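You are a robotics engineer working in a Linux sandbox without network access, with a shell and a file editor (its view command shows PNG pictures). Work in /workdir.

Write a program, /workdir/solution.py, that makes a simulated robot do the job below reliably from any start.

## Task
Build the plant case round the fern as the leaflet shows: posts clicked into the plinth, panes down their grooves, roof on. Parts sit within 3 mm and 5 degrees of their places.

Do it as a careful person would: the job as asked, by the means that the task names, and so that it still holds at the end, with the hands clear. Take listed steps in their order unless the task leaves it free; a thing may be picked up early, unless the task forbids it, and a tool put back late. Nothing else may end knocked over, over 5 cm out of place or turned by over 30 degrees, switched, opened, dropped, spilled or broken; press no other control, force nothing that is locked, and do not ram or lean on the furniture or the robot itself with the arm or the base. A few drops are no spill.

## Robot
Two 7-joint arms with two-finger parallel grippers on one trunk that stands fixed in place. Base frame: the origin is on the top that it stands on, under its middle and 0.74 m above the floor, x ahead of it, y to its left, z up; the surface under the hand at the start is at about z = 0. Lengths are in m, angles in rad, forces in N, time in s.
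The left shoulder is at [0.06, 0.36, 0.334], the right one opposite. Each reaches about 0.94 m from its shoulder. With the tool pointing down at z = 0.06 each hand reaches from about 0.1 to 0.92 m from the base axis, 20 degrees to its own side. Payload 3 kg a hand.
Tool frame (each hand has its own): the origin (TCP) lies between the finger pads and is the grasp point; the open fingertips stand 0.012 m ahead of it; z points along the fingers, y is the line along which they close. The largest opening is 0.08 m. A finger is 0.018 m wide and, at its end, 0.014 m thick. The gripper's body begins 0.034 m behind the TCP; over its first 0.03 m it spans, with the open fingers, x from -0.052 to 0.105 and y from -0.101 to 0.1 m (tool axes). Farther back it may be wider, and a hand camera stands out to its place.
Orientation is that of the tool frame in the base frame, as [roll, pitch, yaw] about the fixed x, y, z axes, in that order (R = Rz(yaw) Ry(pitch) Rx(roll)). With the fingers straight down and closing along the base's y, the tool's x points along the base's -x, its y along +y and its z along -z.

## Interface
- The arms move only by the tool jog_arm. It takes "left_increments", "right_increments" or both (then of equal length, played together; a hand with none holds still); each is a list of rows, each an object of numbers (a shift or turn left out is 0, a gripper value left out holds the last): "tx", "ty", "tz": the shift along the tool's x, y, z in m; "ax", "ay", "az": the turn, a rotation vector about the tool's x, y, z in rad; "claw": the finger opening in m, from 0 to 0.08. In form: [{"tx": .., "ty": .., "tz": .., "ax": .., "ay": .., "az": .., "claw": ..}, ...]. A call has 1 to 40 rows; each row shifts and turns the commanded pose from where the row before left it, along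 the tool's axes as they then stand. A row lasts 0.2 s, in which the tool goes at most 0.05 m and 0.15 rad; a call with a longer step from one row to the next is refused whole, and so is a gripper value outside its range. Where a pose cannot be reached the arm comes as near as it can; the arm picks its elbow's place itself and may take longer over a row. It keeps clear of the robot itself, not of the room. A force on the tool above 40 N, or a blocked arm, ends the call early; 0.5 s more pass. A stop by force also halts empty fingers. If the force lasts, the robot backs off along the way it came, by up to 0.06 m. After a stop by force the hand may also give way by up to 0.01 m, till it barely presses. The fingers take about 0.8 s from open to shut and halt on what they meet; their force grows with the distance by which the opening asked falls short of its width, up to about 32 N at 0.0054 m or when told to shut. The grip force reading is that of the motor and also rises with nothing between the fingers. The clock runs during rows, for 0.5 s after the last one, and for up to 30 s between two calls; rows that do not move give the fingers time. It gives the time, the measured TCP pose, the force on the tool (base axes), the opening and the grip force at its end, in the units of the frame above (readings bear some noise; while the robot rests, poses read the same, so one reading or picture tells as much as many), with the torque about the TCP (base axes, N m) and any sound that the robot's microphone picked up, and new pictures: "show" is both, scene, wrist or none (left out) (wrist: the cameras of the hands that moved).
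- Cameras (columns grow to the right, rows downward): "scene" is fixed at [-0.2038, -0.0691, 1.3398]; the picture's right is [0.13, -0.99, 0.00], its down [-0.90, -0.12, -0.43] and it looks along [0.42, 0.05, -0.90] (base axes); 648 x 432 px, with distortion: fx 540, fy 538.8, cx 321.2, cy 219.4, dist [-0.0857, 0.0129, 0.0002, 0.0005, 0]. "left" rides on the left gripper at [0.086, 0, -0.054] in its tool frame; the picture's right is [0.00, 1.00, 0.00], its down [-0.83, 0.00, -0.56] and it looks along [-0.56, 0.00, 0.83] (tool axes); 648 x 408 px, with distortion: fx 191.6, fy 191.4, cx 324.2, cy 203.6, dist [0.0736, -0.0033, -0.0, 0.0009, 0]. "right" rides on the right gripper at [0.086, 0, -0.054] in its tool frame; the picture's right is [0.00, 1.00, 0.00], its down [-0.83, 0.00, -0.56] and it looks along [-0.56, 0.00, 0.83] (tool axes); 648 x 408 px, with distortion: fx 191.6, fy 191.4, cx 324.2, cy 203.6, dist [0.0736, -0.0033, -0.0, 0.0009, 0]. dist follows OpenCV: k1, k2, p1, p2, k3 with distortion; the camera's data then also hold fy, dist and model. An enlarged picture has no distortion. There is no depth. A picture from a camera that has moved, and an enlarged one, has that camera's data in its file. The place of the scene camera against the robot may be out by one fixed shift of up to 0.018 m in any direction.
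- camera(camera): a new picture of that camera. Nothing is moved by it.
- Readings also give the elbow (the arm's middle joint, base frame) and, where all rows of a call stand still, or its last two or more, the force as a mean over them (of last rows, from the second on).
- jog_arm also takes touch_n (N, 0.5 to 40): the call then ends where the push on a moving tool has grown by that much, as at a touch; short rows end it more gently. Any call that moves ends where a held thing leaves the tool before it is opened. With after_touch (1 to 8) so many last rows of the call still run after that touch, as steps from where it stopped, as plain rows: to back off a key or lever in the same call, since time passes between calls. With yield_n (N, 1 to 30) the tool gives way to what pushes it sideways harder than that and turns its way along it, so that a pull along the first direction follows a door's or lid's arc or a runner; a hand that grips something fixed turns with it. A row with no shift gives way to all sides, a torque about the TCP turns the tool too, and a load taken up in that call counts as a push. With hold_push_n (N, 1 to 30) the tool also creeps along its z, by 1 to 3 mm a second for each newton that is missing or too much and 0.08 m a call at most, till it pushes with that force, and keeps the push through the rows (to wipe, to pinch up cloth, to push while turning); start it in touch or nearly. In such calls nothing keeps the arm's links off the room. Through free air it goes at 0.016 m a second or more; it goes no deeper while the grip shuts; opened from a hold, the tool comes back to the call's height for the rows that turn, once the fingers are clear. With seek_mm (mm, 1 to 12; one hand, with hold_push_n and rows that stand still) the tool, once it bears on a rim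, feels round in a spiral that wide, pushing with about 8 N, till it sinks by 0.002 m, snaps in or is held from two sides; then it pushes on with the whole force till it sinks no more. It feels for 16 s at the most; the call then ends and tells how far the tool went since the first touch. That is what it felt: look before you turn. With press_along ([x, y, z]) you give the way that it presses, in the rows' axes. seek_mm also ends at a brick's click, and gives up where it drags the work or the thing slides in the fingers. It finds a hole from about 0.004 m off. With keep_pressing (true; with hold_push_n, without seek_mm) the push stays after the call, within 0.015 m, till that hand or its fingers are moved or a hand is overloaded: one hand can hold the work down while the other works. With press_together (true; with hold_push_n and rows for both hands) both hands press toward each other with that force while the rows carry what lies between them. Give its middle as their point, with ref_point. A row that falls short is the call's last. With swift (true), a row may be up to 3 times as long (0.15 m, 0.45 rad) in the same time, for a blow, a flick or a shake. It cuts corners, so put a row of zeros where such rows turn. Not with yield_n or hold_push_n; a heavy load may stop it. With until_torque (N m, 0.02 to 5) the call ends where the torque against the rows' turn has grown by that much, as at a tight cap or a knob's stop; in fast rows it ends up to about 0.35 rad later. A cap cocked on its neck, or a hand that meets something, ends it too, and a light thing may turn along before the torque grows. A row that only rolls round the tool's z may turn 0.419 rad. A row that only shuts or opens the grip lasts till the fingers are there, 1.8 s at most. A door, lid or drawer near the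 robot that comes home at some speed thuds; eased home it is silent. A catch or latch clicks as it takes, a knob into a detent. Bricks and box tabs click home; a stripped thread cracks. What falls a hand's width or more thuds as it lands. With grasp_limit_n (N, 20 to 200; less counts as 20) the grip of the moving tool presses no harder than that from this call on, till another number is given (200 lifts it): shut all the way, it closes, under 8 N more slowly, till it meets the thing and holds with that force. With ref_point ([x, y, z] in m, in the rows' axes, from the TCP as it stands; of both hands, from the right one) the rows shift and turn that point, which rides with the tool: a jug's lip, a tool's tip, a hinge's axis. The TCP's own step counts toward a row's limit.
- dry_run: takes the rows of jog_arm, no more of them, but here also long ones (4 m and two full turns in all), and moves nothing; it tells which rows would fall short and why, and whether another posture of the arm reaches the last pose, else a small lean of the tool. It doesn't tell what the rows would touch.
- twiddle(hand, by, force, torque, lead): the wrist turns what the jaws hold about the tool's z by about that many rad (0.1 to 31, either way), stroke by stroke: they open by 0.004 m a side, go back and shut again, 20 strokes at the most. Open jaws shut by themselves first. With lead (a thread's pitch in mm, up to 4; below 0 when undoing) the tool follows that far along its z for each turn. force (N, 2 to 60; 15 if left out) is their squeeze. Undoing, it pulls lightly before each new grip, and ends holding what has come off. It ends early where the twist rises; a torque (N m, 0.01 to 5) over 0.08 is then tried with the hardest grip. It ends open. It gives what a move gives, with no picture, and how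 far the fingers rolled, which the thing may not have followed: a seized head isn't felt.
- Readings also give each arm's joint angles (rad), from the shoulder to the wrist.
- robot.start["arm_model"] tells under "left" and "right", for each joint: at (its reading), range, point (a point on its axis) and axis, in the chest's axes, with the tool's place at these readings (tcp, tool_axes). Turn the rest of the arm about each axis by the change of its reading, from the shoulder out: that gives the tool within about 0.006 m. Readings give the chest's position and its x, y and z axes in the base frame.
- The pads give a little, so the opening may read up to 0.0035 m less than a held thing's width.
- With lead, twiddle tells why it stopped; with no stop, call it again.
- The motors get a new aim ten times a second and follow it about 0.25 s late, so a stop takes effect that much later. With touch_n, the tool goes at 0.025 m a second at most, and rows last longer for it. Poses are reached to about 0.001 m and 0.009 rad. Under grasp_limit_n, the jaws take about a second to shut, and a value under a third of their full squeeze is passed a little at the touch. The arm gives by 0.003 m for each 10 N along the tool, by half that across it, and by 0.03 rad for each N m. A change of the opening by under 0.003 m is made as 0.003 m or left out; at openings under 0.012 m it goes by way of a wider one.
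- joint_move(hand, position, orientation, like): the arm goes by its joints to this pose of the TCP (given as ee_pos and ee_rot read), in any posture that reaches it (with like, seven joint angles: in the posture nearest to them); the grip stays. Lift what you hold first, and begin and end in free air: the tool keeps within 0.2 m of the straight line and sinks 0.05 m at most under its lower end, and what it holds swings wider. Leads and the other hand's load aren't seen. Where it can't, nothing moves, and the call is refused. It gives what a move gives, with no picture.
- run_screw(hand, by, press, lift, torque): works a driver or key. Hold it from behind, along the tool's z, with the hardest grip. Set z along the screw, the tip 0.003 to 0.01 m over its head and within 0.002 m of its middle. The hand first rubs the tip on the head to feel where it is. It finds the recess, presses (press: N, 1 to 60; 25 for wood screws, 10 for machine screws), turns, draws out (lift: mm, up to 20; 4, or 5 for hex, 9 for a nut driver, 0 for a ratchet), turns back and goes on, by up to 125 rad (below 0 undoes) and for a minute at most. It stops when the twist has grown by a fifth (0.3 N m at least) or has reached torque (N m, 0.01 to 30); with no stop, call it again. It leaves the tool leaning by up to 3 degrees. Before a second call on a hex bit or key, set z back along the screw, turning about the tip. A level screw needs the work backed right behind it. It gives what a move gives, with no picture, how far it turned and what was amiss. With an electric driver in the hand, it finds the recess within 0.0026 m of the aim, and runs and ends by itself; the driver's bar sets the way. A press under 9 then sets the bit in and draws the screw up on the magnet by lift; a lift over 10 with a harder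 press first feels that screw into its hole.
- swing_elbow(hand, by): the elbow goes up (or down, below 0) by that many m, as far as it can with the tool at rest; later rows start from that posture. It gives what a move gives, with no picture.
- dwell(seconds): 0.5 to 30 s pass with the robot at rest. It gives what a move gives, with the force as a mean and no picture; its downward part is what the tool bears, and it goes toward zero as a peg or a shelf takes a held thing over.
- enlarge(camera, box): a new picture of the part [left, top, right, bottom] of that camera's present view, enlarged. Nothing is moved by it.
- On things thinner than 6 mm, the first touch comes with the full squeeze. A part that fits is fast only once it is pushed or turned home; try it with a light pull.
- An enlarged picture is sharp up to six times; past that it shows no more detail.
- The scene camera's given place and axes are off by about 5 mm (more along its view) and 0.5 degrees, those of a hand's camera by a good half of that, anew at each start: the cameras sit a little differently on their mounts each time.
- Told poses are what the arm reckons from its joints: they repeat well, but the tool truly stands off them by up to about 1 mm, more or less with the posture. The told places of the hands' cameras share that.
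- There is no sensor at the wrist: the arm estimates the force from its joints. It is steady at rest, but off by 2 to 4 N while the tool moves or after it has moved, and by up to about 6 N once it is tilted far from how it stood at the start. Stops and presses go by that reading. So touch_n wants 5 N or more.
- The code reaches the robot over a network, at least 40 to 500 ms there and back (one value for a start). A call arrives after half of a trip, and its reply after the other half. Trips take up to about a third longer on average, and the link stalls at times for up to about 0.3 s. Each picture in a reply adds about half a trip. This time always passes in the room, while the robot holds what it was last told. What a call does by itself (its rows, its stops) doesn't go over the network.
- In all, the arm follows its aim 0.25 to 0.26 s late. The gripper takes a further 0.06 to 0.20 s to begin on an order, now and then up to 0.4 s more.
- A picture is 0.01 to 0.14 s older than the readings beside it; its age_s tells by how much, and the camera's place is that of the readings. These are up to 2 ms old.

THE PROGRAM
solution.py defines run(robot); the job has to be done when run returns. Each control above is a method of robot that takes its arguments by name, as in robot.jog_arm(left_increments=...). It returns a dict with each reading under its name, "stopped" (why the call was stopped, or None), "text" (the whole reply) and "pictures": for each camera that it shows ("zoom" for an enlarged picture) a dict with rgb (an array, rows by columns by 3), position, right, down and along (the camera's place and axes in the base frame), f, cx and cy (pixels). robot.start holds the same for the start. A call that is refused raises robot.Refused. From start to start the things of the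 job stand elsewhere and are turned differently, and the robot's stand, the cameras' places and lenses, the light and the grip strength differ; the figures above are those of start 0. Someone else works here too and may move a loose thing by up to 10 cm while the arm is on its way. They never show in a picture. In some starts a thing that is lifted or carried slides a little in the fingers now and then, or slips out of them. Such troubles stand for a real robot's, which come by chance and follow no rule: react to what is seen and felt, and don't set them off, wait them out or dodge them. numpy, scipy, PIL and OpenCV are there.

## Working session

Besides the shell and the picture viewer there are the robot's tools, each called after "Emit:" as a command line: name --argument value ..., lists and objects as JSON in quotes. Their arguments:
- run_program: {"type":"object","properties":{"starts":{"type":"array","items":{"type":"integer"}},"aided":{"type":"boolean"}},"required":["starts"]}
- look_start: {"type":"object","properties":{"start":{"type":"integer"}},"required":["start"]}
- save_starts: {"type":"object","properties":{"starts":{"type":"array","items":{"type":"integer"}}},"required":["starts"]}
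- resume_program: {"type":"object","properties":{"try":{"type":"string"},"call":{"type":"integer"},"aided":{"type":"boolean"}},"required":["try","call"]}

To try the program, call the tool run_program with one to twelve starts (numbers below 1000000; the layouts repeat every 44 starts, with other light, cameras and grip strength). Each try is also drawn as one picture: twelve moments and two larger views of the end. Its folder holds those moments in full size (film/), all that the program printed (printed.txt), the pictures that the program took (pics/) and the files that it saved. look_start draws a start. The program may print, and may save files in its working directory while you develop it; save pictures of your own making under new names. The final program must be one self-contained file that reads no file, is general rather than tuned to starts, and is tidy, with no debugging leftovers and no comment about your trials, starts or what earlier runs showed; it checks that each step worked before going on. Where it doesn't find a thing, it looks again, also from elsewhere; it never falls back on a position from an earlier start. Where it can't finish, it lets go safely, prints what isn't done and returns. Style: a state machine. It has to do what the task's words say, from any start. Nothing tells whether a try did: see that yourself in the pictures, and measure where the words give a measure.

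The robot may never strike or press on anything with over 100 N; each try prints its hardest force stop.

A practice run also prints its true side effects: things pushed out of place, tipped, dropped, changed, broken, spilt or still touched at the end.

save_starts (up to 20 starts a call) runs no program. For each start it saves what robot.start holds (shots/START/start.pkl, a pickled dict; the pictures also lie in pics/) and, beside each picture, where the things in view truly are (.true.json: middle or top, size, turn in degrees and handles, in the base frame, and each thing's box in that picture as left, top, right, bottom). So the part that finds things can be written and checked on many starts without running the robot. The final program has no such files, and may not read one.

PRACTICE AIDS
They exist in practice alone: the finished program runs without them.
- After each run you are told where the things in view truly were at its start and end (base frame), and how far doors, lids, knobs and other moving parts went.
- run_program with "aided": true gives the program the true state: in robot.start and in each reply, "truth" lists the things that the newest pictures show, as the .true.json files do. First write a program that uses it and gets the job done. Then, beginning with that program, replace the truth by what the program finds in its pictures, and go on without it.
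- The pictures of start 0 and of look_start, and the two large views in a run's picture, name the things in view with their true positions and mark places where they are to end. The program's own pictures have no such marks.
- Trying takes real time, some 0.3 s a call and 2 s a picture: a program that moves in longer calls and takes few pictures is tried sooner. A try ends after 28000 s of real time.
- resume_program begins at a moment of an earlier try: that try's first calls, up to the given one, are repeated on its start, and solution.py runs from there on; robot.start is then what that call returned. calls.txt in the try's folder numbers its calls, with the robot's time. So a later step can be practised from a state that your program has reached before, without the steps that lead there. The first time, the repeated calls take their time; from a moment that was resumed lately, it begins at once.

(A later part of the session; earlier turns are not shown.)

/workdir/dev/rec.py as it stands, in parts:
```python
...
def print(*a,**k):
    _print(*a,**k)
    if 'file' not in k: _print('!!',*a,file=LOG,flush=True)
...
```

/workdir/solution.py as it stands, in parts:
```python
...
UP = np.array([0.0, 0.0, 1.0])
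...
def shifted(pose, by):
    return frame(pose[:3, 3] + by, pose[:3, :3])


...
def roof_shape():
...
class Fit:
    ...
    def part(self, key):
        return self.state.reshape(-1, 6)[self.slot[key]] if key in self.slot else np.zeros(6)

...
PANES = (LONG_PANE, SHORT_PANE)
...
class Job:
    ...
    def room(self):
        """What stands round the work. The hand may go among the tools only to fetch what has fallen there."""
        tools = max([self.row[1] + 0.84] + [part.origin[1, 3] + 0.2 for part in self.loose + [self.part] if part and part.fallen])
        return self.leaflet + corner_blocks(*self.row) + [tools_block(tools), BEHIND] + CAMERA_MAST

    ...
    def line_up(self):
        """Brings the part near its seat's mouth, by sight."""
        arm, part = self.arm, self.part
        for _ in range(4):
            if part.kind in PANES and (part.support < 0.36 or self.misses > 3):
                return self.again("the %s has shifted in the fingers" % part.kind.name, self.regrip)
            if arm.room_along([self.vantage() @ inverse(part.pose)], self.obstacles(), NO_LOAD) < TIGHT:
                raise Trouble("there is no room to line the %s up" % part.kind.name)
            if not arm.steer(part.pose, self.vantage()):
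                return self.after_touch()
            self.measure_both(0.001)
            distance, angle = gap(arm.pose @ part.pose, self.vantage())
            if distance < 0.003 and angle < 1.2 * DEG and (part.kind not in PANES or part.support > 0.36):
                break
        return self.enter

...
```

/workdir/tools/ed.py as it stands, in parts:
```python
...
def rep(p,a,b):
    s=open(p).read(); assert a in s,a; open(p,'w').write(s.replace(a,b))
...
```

```bash
cd /workdir; ls runs/038_start1000; cat runs/038_start1000/printed.txt; cat tools/chk.py
```

```text
calls.txt
film
film.png
pics
printed.txt
solution.py
the short pane has shifted in the fingers
the short pane has shifted in the fingers
the short pane has shifted in the fingers
the short pane has shifted in the fingers
the case is built
#!/usr/bin/env python3
# chk.py GLOB : stats of check results and lowered heights
import sys,glob,re,numpy as np,collections
D=collections.defaultdict(list)
for run in sorted(glob.glob('/workdir/runs/'+sys.argv[1])):
    try: L=open(run+'/log.txt').read().split('\n')
    except: continue
    low=np.nan
    for i,l in enumerate(L):
        m=re.search(r'# lowered (\S+)',l)
        if m: low=float(m.group(1))*1000
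        m=re.search(r'# check <case.*?> <([a-z ]+) \[.*sup ([\d.]+)/(\d+)> \[(.*?)\] rot \[(.*?)\]',l)
        if m:
            f=lambda s:np.array(s.split(),float)
            D[m.group(1)].append((float(m.group(2)),np.linalg.norm(f(m.group(4))),f(m.group(4))[2],np.linalg.norm(f(m.group(5))),low,run[14:])); low=np.nan
for k in sorted(D):
    print(k,len(D[k]))
    for c,n in enumerate(('sup','dist','dz','ang','lowered')):
        v=sorted((x for x in D[k] if x[c]==x[c]),key=lambda x:x[c])
        if v: print('  ',n,np.percentile([x[c] for x in v],[0,3,50,97,100]).round(2),[(round(float(x[c]),2),x[5]) for x in (v[:2] if n=='sup' else v[-2:])])
```

```bash
cd /workdir && cat tools/sup.py; python3 tools/sup.py '03[2-7]_*' | tail -40; grep -n "vantage" dev/m3_parts.py; sed -n 1,400p dev/m3_parts.py | sed -n 150,330p
```

```text
#!/usr/bin/env python3
# sup.py GLOB : supports of held parts in 'both' traces, by kind and state, split by true error
import sys,glob,re,numpy as np,collections
D=collections.defaultdict(list)
for run in sorted(glob.glob('/workdir/runs/'+sys.argv[1])):
    try: L=open(run+'/log.txt').read().split('\n')
    except: continue
    st=None
    for i,l in enumerate(L):
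        m=re.match(r'(\d+) (\w+)',l)
        if m: st=m.group(2); n=m.group(1)
        m=re.search(r'# both <case.*sup ([\d.]+)/\d+> <([a-z ]+) held.*sup ([\d.]+)/(\d+)',l)
        if m:
            t=[x for x in L[i+1:i+3] if 'truth' in x and 'plinth' not in x]
            e=np.linalg.norm([float(v) for v in re.search(r'mine-true \[(.*?)\]',t[0]).group(1).split()]) if t else 0
            D[m.group(2),st,e>4].append((float(m.group(3)),run[14:]+':'+n,round(e)))
for k in sorted(D):
    v=sorted(D[k]); s=[x[0] for x in v]
    print(k,len(v),np.percentile(s,[0,2,10,50,90,100]).round(2),v[:3] if not k[2] else v[-3:])
('fern', 'carry_over', np.False_) 34 [0.   0.   0.01 0.29 0.66 0.8 ] [(0.0, '032_start26:44', 1), (0.0, '032_start30:48', 2), (0.0, '032_start35:68', 1)]
('fern', 'carry_over', np.True_) 1 [0.03 0.03 0.03 0.03 0.03 0.03] [(0.03, '034_start22:45', 49)]
('fern', 'line_up', np.False_) 36 [0.   0.   0.02 0.24 0.68 0.73] [(0.0, '032_start26:47', 1), (0.0, '032_start30:51', 3), (0.0, '032_start35:71', 1)]
('long pane', 'carry_over', np.False_) 56 [0.42 0.43 0.47 0.54 0.6  0.64] [(0.42, '037_start139:246', 1), (0.43, '037_start134:297', 2), (0.44, '037_start139:217', 1)]
('long pane', 'carry_over', np.True_) 24 [0.19 0.2  0.23 0.3  0.51 0.56] [(0.52, '034_start22:223', 20), (0.54, '034_start22:355', 21), (0.56, '034_start22:334', 21)]
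('long pane', 'line_up', np.False_) 74 [0.51 0.52 0.58 0.62 0.67 0.71] [(0.51, '037_start138:214', 2), (0.52, '037_start138:243', 1), (0.53, '036_start19:246', 1)]
('long pane', 'line_up', np.True_) 13 [0.28 0.29 0.34 0.59 0.61 0.64] [(0.61, '034_start22:231', 20), (0.61, '034_start22:273', 21), (0.64, '034_start22:253', 21)]
('post', 'carry_over', np.False_) 124 [0.23 0.29 0.39 0.48 0.55 0.63] [(0.23, '037_start156:128', 1), (0.27, '034_start32:91', 1), (0.28, '036_start19:119', 2)]
('post', 'carry_over', np.True_) 4 [0.23 0.23 0.25 0.31 0.38 0.4 ] [(0.3, '037_start156:229', 9), (0.32, '032_start38:95', 27), (0.4, '036_start32:100', 4)]
('post', 'line_up', np.False_) 156 [0.24 0.27 0.32 0.48 0.56 0.65] [(0.24, '037_start156:132', 1), (0.26, '037_start156:144', 1), (0.27, '032_start39:179', 2)]
('post', 'line_up', np.True_) 12 [0.18 0.18 0.2  0.26 0.28 0.29] [(0.27, '037_start156:309', 5), (0.28, '037_start156:257', 8), (0.29, '037_start156:245', 7)]
('roof', 'carry_over', np.False_) 26 [0.58 0.58 0.58 0.64 0.69 0.7 ] [(0.58, '032_start35:333', 1), (0.58, '036_start32:403', 1), (0.58, '037_start174:316', 1)]
('roof', 'line_up', np.False_) 26 [0.54 0.55 0.56 0.61 0.66 0.67] [(0.54, '036_start32:406', 1), (0.55, '037_start174:319', 1), (0.56, '032_start17:384', 1)]
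('short pane', 'carry_over', np.False_) 54 [0.35 0.36 0.44 0.55 0.64 0.66] [(0.35, '036_start32:298', 1), (0.36, '036_start32:315', 1), (0.38, '036_start32:332', 1)]
('short pane', 'carry_over', np.True_) 18 [0.11 0.14 0.23 0.3  0.42 0.59] [(0.41, '032_start39:1527', 71), (0.43, '032_start39:1233', 66), (0.59, '032_start30:303', 4)]
('short pane', 'line_up', np.False_) 67 [0.47 0.47 0.54 0.61 0.68 0.71] [(0.47, '036_start32:336', 1), (0.47, '037_start139:283', 0), (0.48, '032_start35:274', 0)]
('short pane', 'line_up', np.True_) 186 [0.16 0.18 0.2  0.28 0.42 0.5 ] [(0.49, '032_start39:623', 61), (0.49, '037_start139:311', 4), (0.5, '032_start39:1474', 66)]
34:    vantage: tuple = (0.0, 0.006)       # how far back from a seat's mouth, and how far over it, both are seen well
95:    depth=POST_HEIGHT - PEG_HEIGHT, rise=0.18, vantage=(0.009, 0.015), slips=[(swing, 0) for swing in range(-32, 33, 8)])
103:    opening=0.05, seats=[frame(UP * POST_HEIGHT)], depth=0.007, rise=0.052, vantage=(0.035, 0.015),
    index: int = 0              # which of the poses it serves
    pose: np.ndarray = None     # of the part, turned as the grip needs it
    posture: np.ndarray = None  # where the way begins


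LIFT = 0.05     # a part is drawn up this far from where it was taken


def hand_fits(tool, opening, blocks):
    """Whether the hand has room at a pose, with its fingers closing about level and not pointing up."""
    balls = hand_balls(opening)
    free = block_distance(carry(tool, balls[:, :3]), blocks) - balls[:, 3]
    return tool[2, 2] < 0.1 and abs(tool[2, 1]) < 0.55 and free.min() > -0.002


def best_way(arm, kind, grip, poses, blocks, rise=None, extra=None, **how):
    """The cheapest way for an arm to take a part from one of the poses or, from a rise above it, to put it there."""
    options = [(k, pose @ upright((0, 0, 0), yaw * DEG)) for k, pose in enumerate(poses) for yaw in range(0, 360, kind.period)]
    options = [(k, pose) for k, pose in options if hand_fits(pose @ grip, kind.opening, blocks)]
    if not options:
        return Way(np.inf)
    ways = [[shifted(pose @ grip, UP * (rise or LIFT)), pose @ grip, standoff(pose @ grip)] for _, pose in options]
    costs, postures = arm.postures([way[::-1] for way in ways] if rise else ways, blocks, kind.opening, NO_LOAD, **how)
    costs += [10 * abs(way[1][2, 1]) + (extra[k] if extra else 0) for way, (k, _) in zip(ways, options)]
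    best = np.argmin(costs)
    return Way(costs[best], *options[best], postures[best])


class Part(Body):
    def __init__(self, kind, pose):
        super().__init__(kind.shape, pose)
        self.kind, self.seat, self.origin = kind, None, pose
        self.flat = False       # it lies with its whole length on a level surface
        self.taken = None       # its pose in the hand, by the grip and by what was felt since
        self.play = None        # the doubt of that

    @property
    def middle(self):
        return carry(self.pose, UP * self.kind.size[2] / 2)

    @property
    def lies(self):
        return lean_of(self.pose) > 30 * DEG

    @property
    def fallen(self):
        return lean_of(self.origin) > 30 * DEG

    @property
    def may_lean(self):
        """A fern on the plinth may stand with one edge on the ring."""
        return self.kind is FERN and not self.lies and self.pose[2, 3] > 0.015

    @property
    def surroundings(self):
        return carry(self.pose, self.kind.corners * [1.2, 1.2, 1 + 0.3 * self.lies] - UP * 0.015 * self.lies)

    def has_room_for(self, grip, blocks):
        return any(hand_fits(self.pose @ upright((0, 0, 0), yaw * DEG) @ grip.open_pose, self.kind.opening, blocks)
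                   for yaw in range(0, 360, self.kind.period))

    def square_up(self):
        """A lying post has two faces upright, and one that lies flat is level."""
        axis = unit(self.pose[:3, 2] * [1, 1, not self.flat])
        side = unit(np.cross(UP, axis))
        pose = frame(self.middle - axis * POST_HEIGHT / 2, np.c_[np.cross(side, axis), side, axis])
        self.pose = nearest_turn(POST, pose, self.pose)

    def guesses(self):
        """The poses in which it would look much the same from afar."""
        if self.may_lean:
            leans = [frame(rotation=turn(15 * DEG * np.array(axis))) for axis in round_about(1, 0)]
            return [self.pose] + [self.pose @ frame(UP * 0.04) @ lean @ frame(-UP * 0.037) for lean in leans]
        if self.kind is not POST or self.lies:
            return [self.pose]
        return [self.pose @ upright((0, 0, 0), twist * DEG) for twist in (0, -30, 30)]

    def locate(self, views, guesses, others=(), scales=(1, 0.4)):
        """Fits the loose part to the views, from the best of the guesses."""
        kind = self.kind
        if self.lies:
            spread = doubt(0.004, 0.002, 0.3, 5) if self.flat else doubt(0.004, 0.004, 6, 5)
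        elif kind in (FERN, ROOF):
            spread = doubt(0.004, 0.004, 4 if self.may_lean else 1.5, 0 if kind is FERN else 5)
        else:
            spread = doubt(0.004, 0.0015, 0.7, 10 if kind is POST else 5)
        bodies = [Body(kind.shape, guess) for guess in guesses]
        for body, scale in product(bodies, scales):
            body.doubt = scale * spread
            FIT(Fit(views, [body], others).run())
        best = max(bodies, key=lambda body: body.support)
        self.pose, self.support = nearest_turn(kind, best.pose, self.pose), best.support
        if kind is POST and self.lies:
            ends = [self.pose, self.pose @ frame(UP * (POST_HEIGHT + PEG_HEIGHT), turn(EY * np.pi))]
            self.pose = max(ends, key=lambda pose: self.peg_evidence(views, pose))

    def peg_evidence(self, views, pose):
        """Only its peg tells one end of a post from the other."""
        peg = Body(peg_shape(), pose, doubt(0.0003, 0.0003, 0.3, 0.3))
        peg.shape.edges = peg.shape.edges[peg.shape.edges[..., 2].min(1) < 0.001]
        Fit(views, [peg], [Body(self.shape, pose)]).run()
        return peg.seen * (peg.support - 0.2)

    def slide_along(self, view, slides):
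        """How far along itself a pane that is seen end on stands from its pose: the most edge found tells."""
        bodies = [Body(self.shape, self.pose @ frame(EX * slide), doubt(0.0024, 0.0009, 0.7, 1)) for slide in slides]
        for body in bodies:
            Fit([view], [body]).run()
        return (inverse(self.pose) @ max(bodies, key=lambda body: body.seen * (body.support - 0.2)).pose)[0, 3]

    def locate_in_hand(self, view):
        """Fits the held part to a view. Between the pads it may have slid down or swung, but no more than that."""
        if not self.kind.slips:
            self.pose = self.taken
            return
        change = self.pose @ inverse(self.taken)
        guesses = [frame(change[:3, 3] * [1, 0, 1], turn(EY * turn_of(change[:3, :3])[1])) @ self.taken]
        guesses += [frame(rotation=turn(EY * swing * DEG)) @ self.taken @ frame(-UP * slide) for swing, slide in self.kind.slips]
        bodies = [Body(self.shape, guess, self.play, held=True) for guess in guesses]
        for body in bodies:
            Fit([view], [body]).run()
        bodies[0].support += 0.02
        self.pose = max(bodies, key=lambda body: body.support).pose
```

```bash
cd /workdir && ls runs/038_start1000/pics | grep png | tail -70 | tr '\n' ' '; echo; tail -150 runs/038_start1000/calls.txt | cut -c1-150 | head -100
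```

```text
121_zoom.png 125_left.png 126_zoom.png 137_zoom.png 138_zoom.png 142_zoom.png 149_zoom.png 153_zoom.png 154_zoom.png 165_zoom.png 166_zoom.png 169_zoom.png 177_zoom.png 180_zoom.png 181_zoom.png 192_zoom.png 193_zoom.png 198_zoom.png 200_zoom.png 206_left.png 210_left.png 211_zoom.png 215_zoom.png 221_zoom.png 222_zoom.png 228_zoom.png 231_zoom.png 238_right.png 241_right.png 242_zoom.png 247_zoom.png 252_zoom.png 253_zoom.png 261_zoom.png 263_zoom.png 271_left.png 278_zoom.png 280_zoom.png 282_zoom.png 289_left.png 296_zoom.png 299_zoom.png 301_zoom.png 307_left.png 315_zoom.png 317_zoom.png 319_zoom.png 325_left.png 333_zoom.png 335_zoom.png 337_zoom.png 343_left.png 346_left.png 347_zoom.png 355_zoom.png 360_zoom.png 361_zoom.png 365_zoom.png 367_zoom.png 374_left.png 377_left.png 378_zoom.png 382_zoom.png 387_zoom.png 388_zoom.png 391_left.png 399_left.png 402_left.png 408_zoom.png 409_zoom.png 
217 366.9 s enlarge
218 367.1 s enlarge
219 369.2 s jog_arm
220 371.7 s joint_move
221 373.6 s joint_move
222 375.6 s joint_move
223 377.6 s joint_move
224 380.4 s jog_arm
225 380.5 s enlarge
226 382.4 s jog_arm
227 382.5 s enlarge
228 383.9 s jog_arm
229 387.3 s jog_arm
230 388.5 s jog_arm
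231 389.9 s jog_arm
232 391.2 s joint_move
233 394.0 s joint_move
234 394.1 s camera
235 398.8 s jog_arm
236 401.4 s joint_move
237 403.1 s joint_move
238 407.1 s jog_arm
239 408.6 s jog_arm
240 409.7 s jog_arm
241 409.8 s enlarge
242 411.6 s jog_arm
243 411.7 s enlarge
244 413.1 s jog_arm
245 413.2 s enlarge
246 414.6 s jog_arm
247 415.6 s jog_arm
248 417.0 s jog_arm
249 419.1 s joint_move
250 420.7 s joint_move
251 420.8 s camera
252 425.7 s jog_arm
253 428.7 s joint_move
254 430.4 s joint_move
255 434.4 s jog_arm
256 435.4 s jog_arm
257 436.4 s jog_arm
258 436.6 s enlarge
259 438.6 s jog_arm
260 438.6 s enlarge
261 440.0 s jog_arm
262 440.1 s enlarge
263 441.6 s jog_arm
264 442.6 s jog_arm
265 444.0 s jog_arm
266 446.2 s joint_move
267 448.4 s joint_move
268 448.5 s camera
269 453.3 s jog_arm
270 457.2 s joint_move
271 459.3 s joint_move
272 463.3 s jog_arm
273 464.4 s jog_arm
274 466.1 s jog_arm
275 466.3 s enlarge
276 468.2 s jog_arm
277 468.3 s enlarge
278 469.7 s jog_arm
279 469.8 s enlarge
280 471.2 s jog_arm
281 472.2 s jog_arm
282 473.6 s jog_arm
283 475.2 s joint_move
284 477.2 s joint_move
285 477.3 s camera
286 482.1 s jog_arm
287 485.9 s joint_move
288 487.3 s joint_move
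289 491.3 s jog_arm
290 493.0 s jog_arm
291 494.1 s jog_arm
292 494.2 s enlarge
293 496.2 s jog_arm
294 496.3 s enlarge
295 497.7 s jog_arm
296 497.8 s enlarge
297 499.2 s jog_arm
298 500.2 s jog_arm
299 501.7 s jog_arm
300 503.7 s joint_move
301 505.3 s joint_move
302 505.4 s camera
303 507.3 s jog_arm
304 509.9 s jog_arm
305 510.1 s camera
306 510.8 s enlarge
307 512.8 s jog_arm
308 514.2 s jog_arm
309 515.0 s jog_arm
310 515.8 s jog_arm
311 516.7 s jog_arm
312 518.7 s jog_arm
313 518.8 s enlarge
314 524.8 s jog_arm
315 526.7 s jog_arm
316 527.7 s jog_arm
```

```bash
cd /workdir && cat tools/mont.py; P=runs/038_start1000/pics; python3 tools/mont.py view/m.png 3 $P/271_left.png $P/289_left.png $P/307_left.png $P/325_left.png $P/343_left.png $P/346_left.png; ls runs/038_start1007/pics | grep png | tr '\n' ' '
```

```text
import sys,cv2,numpy as np
out=sys.argv[1]; cols=int(sys.argv[2]); fs=sys.argv[3:]
ims=[cv2.imread(f) for f in fs]
h=max(i.shape[0] for i in ims); w=max(i.shape[1] for i in ims)
rows=(len(ims)+cols-1)//cols
M=np.zeros((rows*h,cols*w,3),np.uint8)
for k,i in enumerate(ims):
    M[k//cols*h:k//cols*h+i.shape[0],k%cols*w:k%cols*w+i.shape[1]]=i
    cv2.putText(M,fs[k][-28:],(k%cols*w+4,k//cols*h+14),0,0.45,(0,255,255),1)
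cv2.imwrite(out,M)
000_left.png 000_right.png 000_scene.png 006_left.png 008_left.png 011_left.png 015_right.png 017_right.png 019_right.png 022_zoom.png 024_zoom.png 027_zoom.png 034_zoom.png 036_zoom.png 039_zoom.png 047_zoom.png 058_zoom.png 060_zoom.png 064_zoom.png 072_zoom.png 074_zoom.png 075_zoom.png 083_zoom.png 090_right.png 094_right.png 095_zoom.png 107_zoom.png 108_zoom.png 113_zoom.png 121_zoom.png 128_zoom.png 129_zoom.png 133_zoom.png 141_zoom.png 145_right.png 146_zoom.png 155_zoom.png 156_zoom.png 163_zoom.png 170_left.png 174_left.png 175_zoom.png 186_zoom.png 187_zoom.png 193_zoom.png 196_zoom.png 202_right.png 205_right.png 206_zoom.png 211_zoom.png 216_zoom.png 217_zoom.png 226_zoom.png 228_zoom.png 236_left.png 239_left.png 240_zoom.png 244_zoom.png 256_left.png 257_zoom.png 260_zoom.png 261_zoom.png 267_zoom.png 272_zoom.png 273_zoom.png 280_zoom.png 286_zoom.png 287_zoom.png 294_zoom.png 304_zoom.png 306_zoom.png 308_zoom.png 315_left.png 318_left.png 319_zoom.png 322_left.png 323_zoom.png 330_zoom.png 336_zoom.png 337_zoom.png 342_zoom.png 344_zoom.png 354_zoom.png 357_left.png 358_zoom.png 361_left.png 362_zoom.png 369_zoom.png 375_zoom.png 376_zoom.png 380_zoom.png 382_zoom.png 388_zoom.png 391_left.png 392_zoom.png 400_zoom.png 405_zoom.png 406_zoom.png 412_right.png 420_right.png 423_right.png 429_zoom.png 430_zoom.png 
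```

View /workdir/view/m.png

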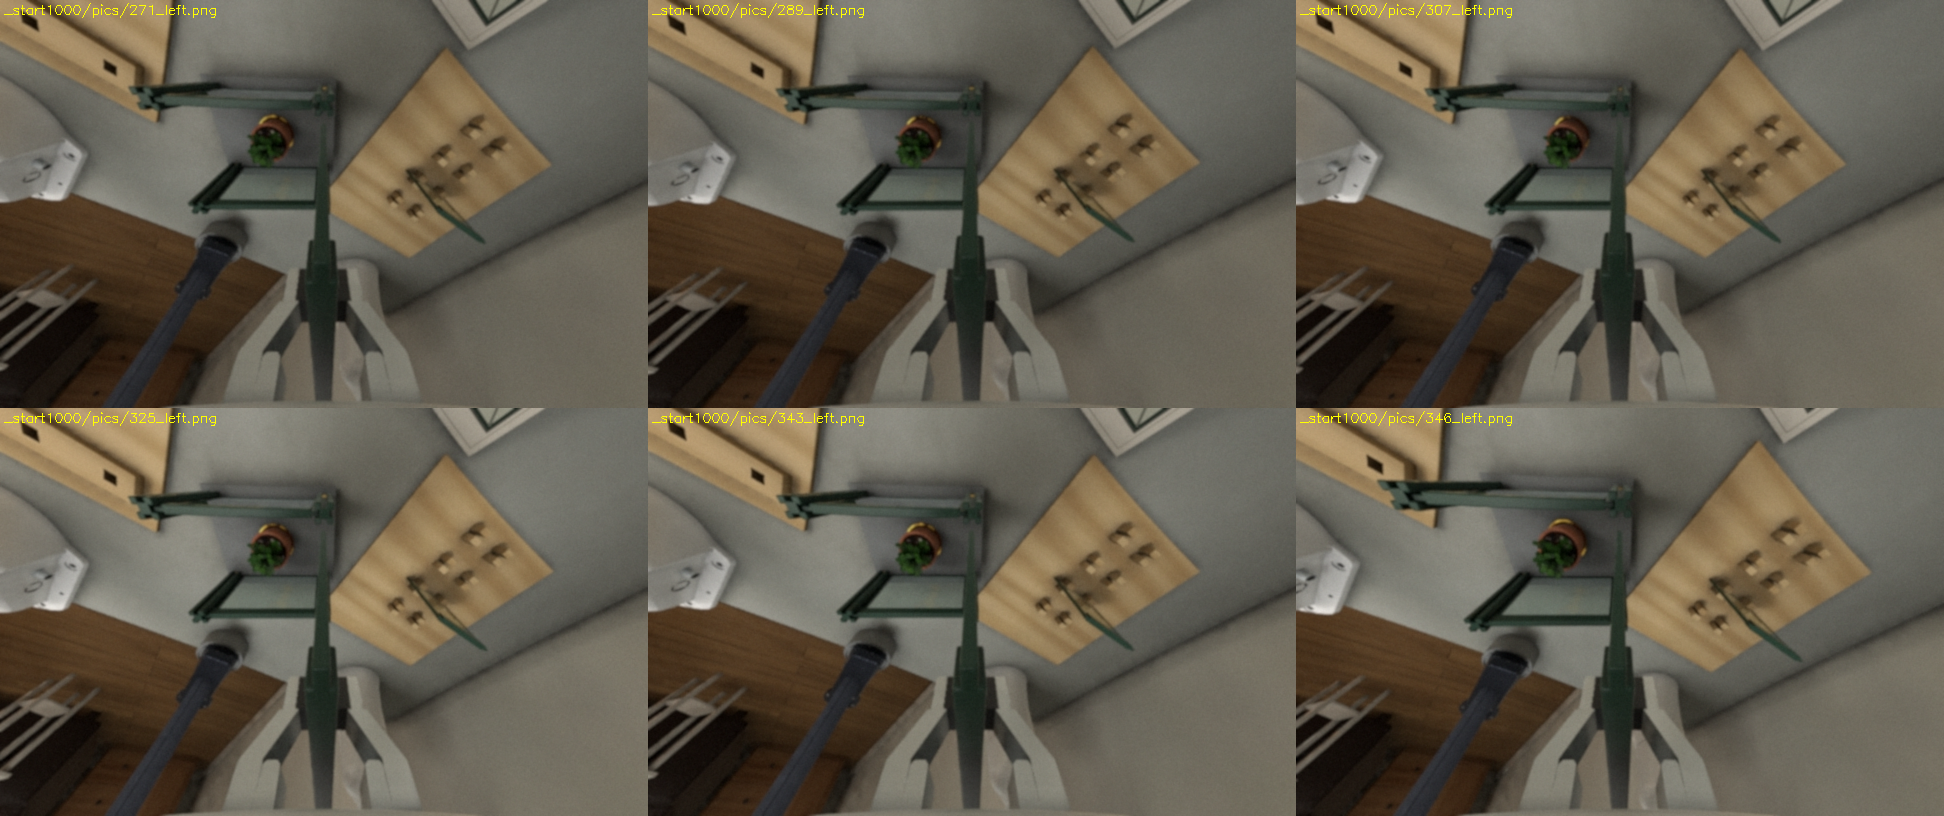

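```bash
cd /workdir && cat tools/ed.py; cat build.sh; awk 'length>130{print FILENAME": "FNR": "$0}' solution.py dev/m[0-4]*.py
```

```text
def sub(p,a,b,new):
    s=open(p).read(); i=s.index(a); j=s.index(b,i) if b else len(s); open(p,'w').write(s[:i]+new+s[j:])
def rep(p,a,b):
    s=open(p).read(); assert a in s,a; open(p,'w').write(s.replace(a,b))
H='/workdir/dev/m0_head.py'; M='/workdir/dev/m1_motion.py'; V='/workdir/dev/m2_vision.py'; F='/workdir/dev/m2b_find.py'; J='/workdir/dev/m4_job.py'; P='/workdir/dev/m3_parts.py'; R='/workdir/dev/rec.py'
#!/bin/bash
# build.sh dev [RUN CALL] -> solution.py with recorder (resuming from a snapshot) ; build.sh final -> tidy
cd /workdir
if [ "$1" = final ]; then
  cat dev/m0_head.py dev/m1_motion.py dev/m2_vision.py dev/m2b_find.py dev/m3_parts.py dev/m4_job.py | python3 tools/strip.py > solution.py
else
  cat dev/m0_head.py dev/m1_motion.py dev/m2_vision.py dev/m2b_find.py dev/m3_parts.py dev/m4_job.py dev/rec.py > solution.py
  [ -n "$2" ] && echo "RESUME=('$2',$3)" >> solution.py
fi
python3 -m py_compile solution.py && wc -l solution.py
solution.py: 1060:     "roof", roof_shape(), [(0.094 - 0.0125 * k, 0.074 - 0.014 * k, 0.018 + 0.008 * k) for k in range(5)] + [(0.012, 0.012, 0.076)],
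solution.py: 1398:         free = [shifted(poses[k], UP * floor[k]) for k in self.random.permutation(len(poses)) if floor[k] >= 0 and room[k] > margin]
dev/m3_parts.py: 98:     "roof", roof_shape(), [(0.094 - 0.0125 * k, 0.074 - 0.014 * k, 0.018 + 0.008 * k) for k in range(5)] + [(0.012, 0.012, 0.076)],
dev/m4_job.py: 164:         free = [shifted(poses[k], UP * floor[k]) for k in self.random.permutation(len(poses)) if floor[k] >= 0 and room[k] > margin]
```

```bash
cd /workdir && python3 - <<'E'
import sys; sys.path.insert(0,'tools')
from ed import *
rep(J,'''        for _ in range(4):
            if part.kind in PANES and (part.support < 0.36 or self.misses > 3):''','''        for least in (0.3, 0.36, 0.36, 0.36):       # the first view is from afar, and shows less of a pane's edges
            if part.kind in PANES and (part.support < least or self.misses > 3):''')
rep(J,'''        free = [shifted(poses[k], UP * floor[k]) for k in self.random.permutation(len(poses)) if floor[k] >= 0 and room[k] > margin]
''','''        order = self.random.permutation(len(poses))
        free = [shifted(poses[k], UP * floor[k]) for k in order if floor[k] >= 0 and room[k] > margin]
''')
rep(P,'''    "roof", roof_shape(), [(0.094''','''    "roof", roof_shape(),
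    [(0.094''')
E
./build.sh final && diff solution.py bak/038/final.py; mkdir -p bak/039 && cp dev/m*.py bak/039/ && cp solution.py bak/039/final.py
python3 -c "print(2024%44)"
```

```text
1981 solution.py
1060,1061c1060
<     "roof", roof_shape(),
<     [(0.094 - 0.0125 * k, 0.074 - 0.014 * k, 0.018 + 0.008 * k) for k in range(5)] + [(0.012, 0.012, 0.076)],
---
>     "roof", roof_shape(), [(0.094 - 0.0125 * k, 0.074 - 0.014 * k, 0.018 + 0.008 * k) for k in range(5)] + [(0.012, 0.012, 0.076)],
1399,1400c1398
<         order = self.random.permutation(len(poses))
<         free = [shifted(poses[k], UP * floor[k]) for k in order if floor[k] >= 0 and room[k] > margin]
---
>         free = [shifted(poses[k], UP * floor[k]) for k in self.random.permutation(len(poses)) if floor[k] >= 0 and room[k] > margin]
1811,1812c1809,1810
<         for least in (0.3, 0.36, 0.36, 0.36):       # the first view is from afar, and shows less of a pane's edges
<             if part.kind in PANES and (part.support < least or self.misses > 3):
---
>         for _ in range(4):
>             if part.kind in PANES and (part.support < 0.36 or self.misses > 3):
0
```

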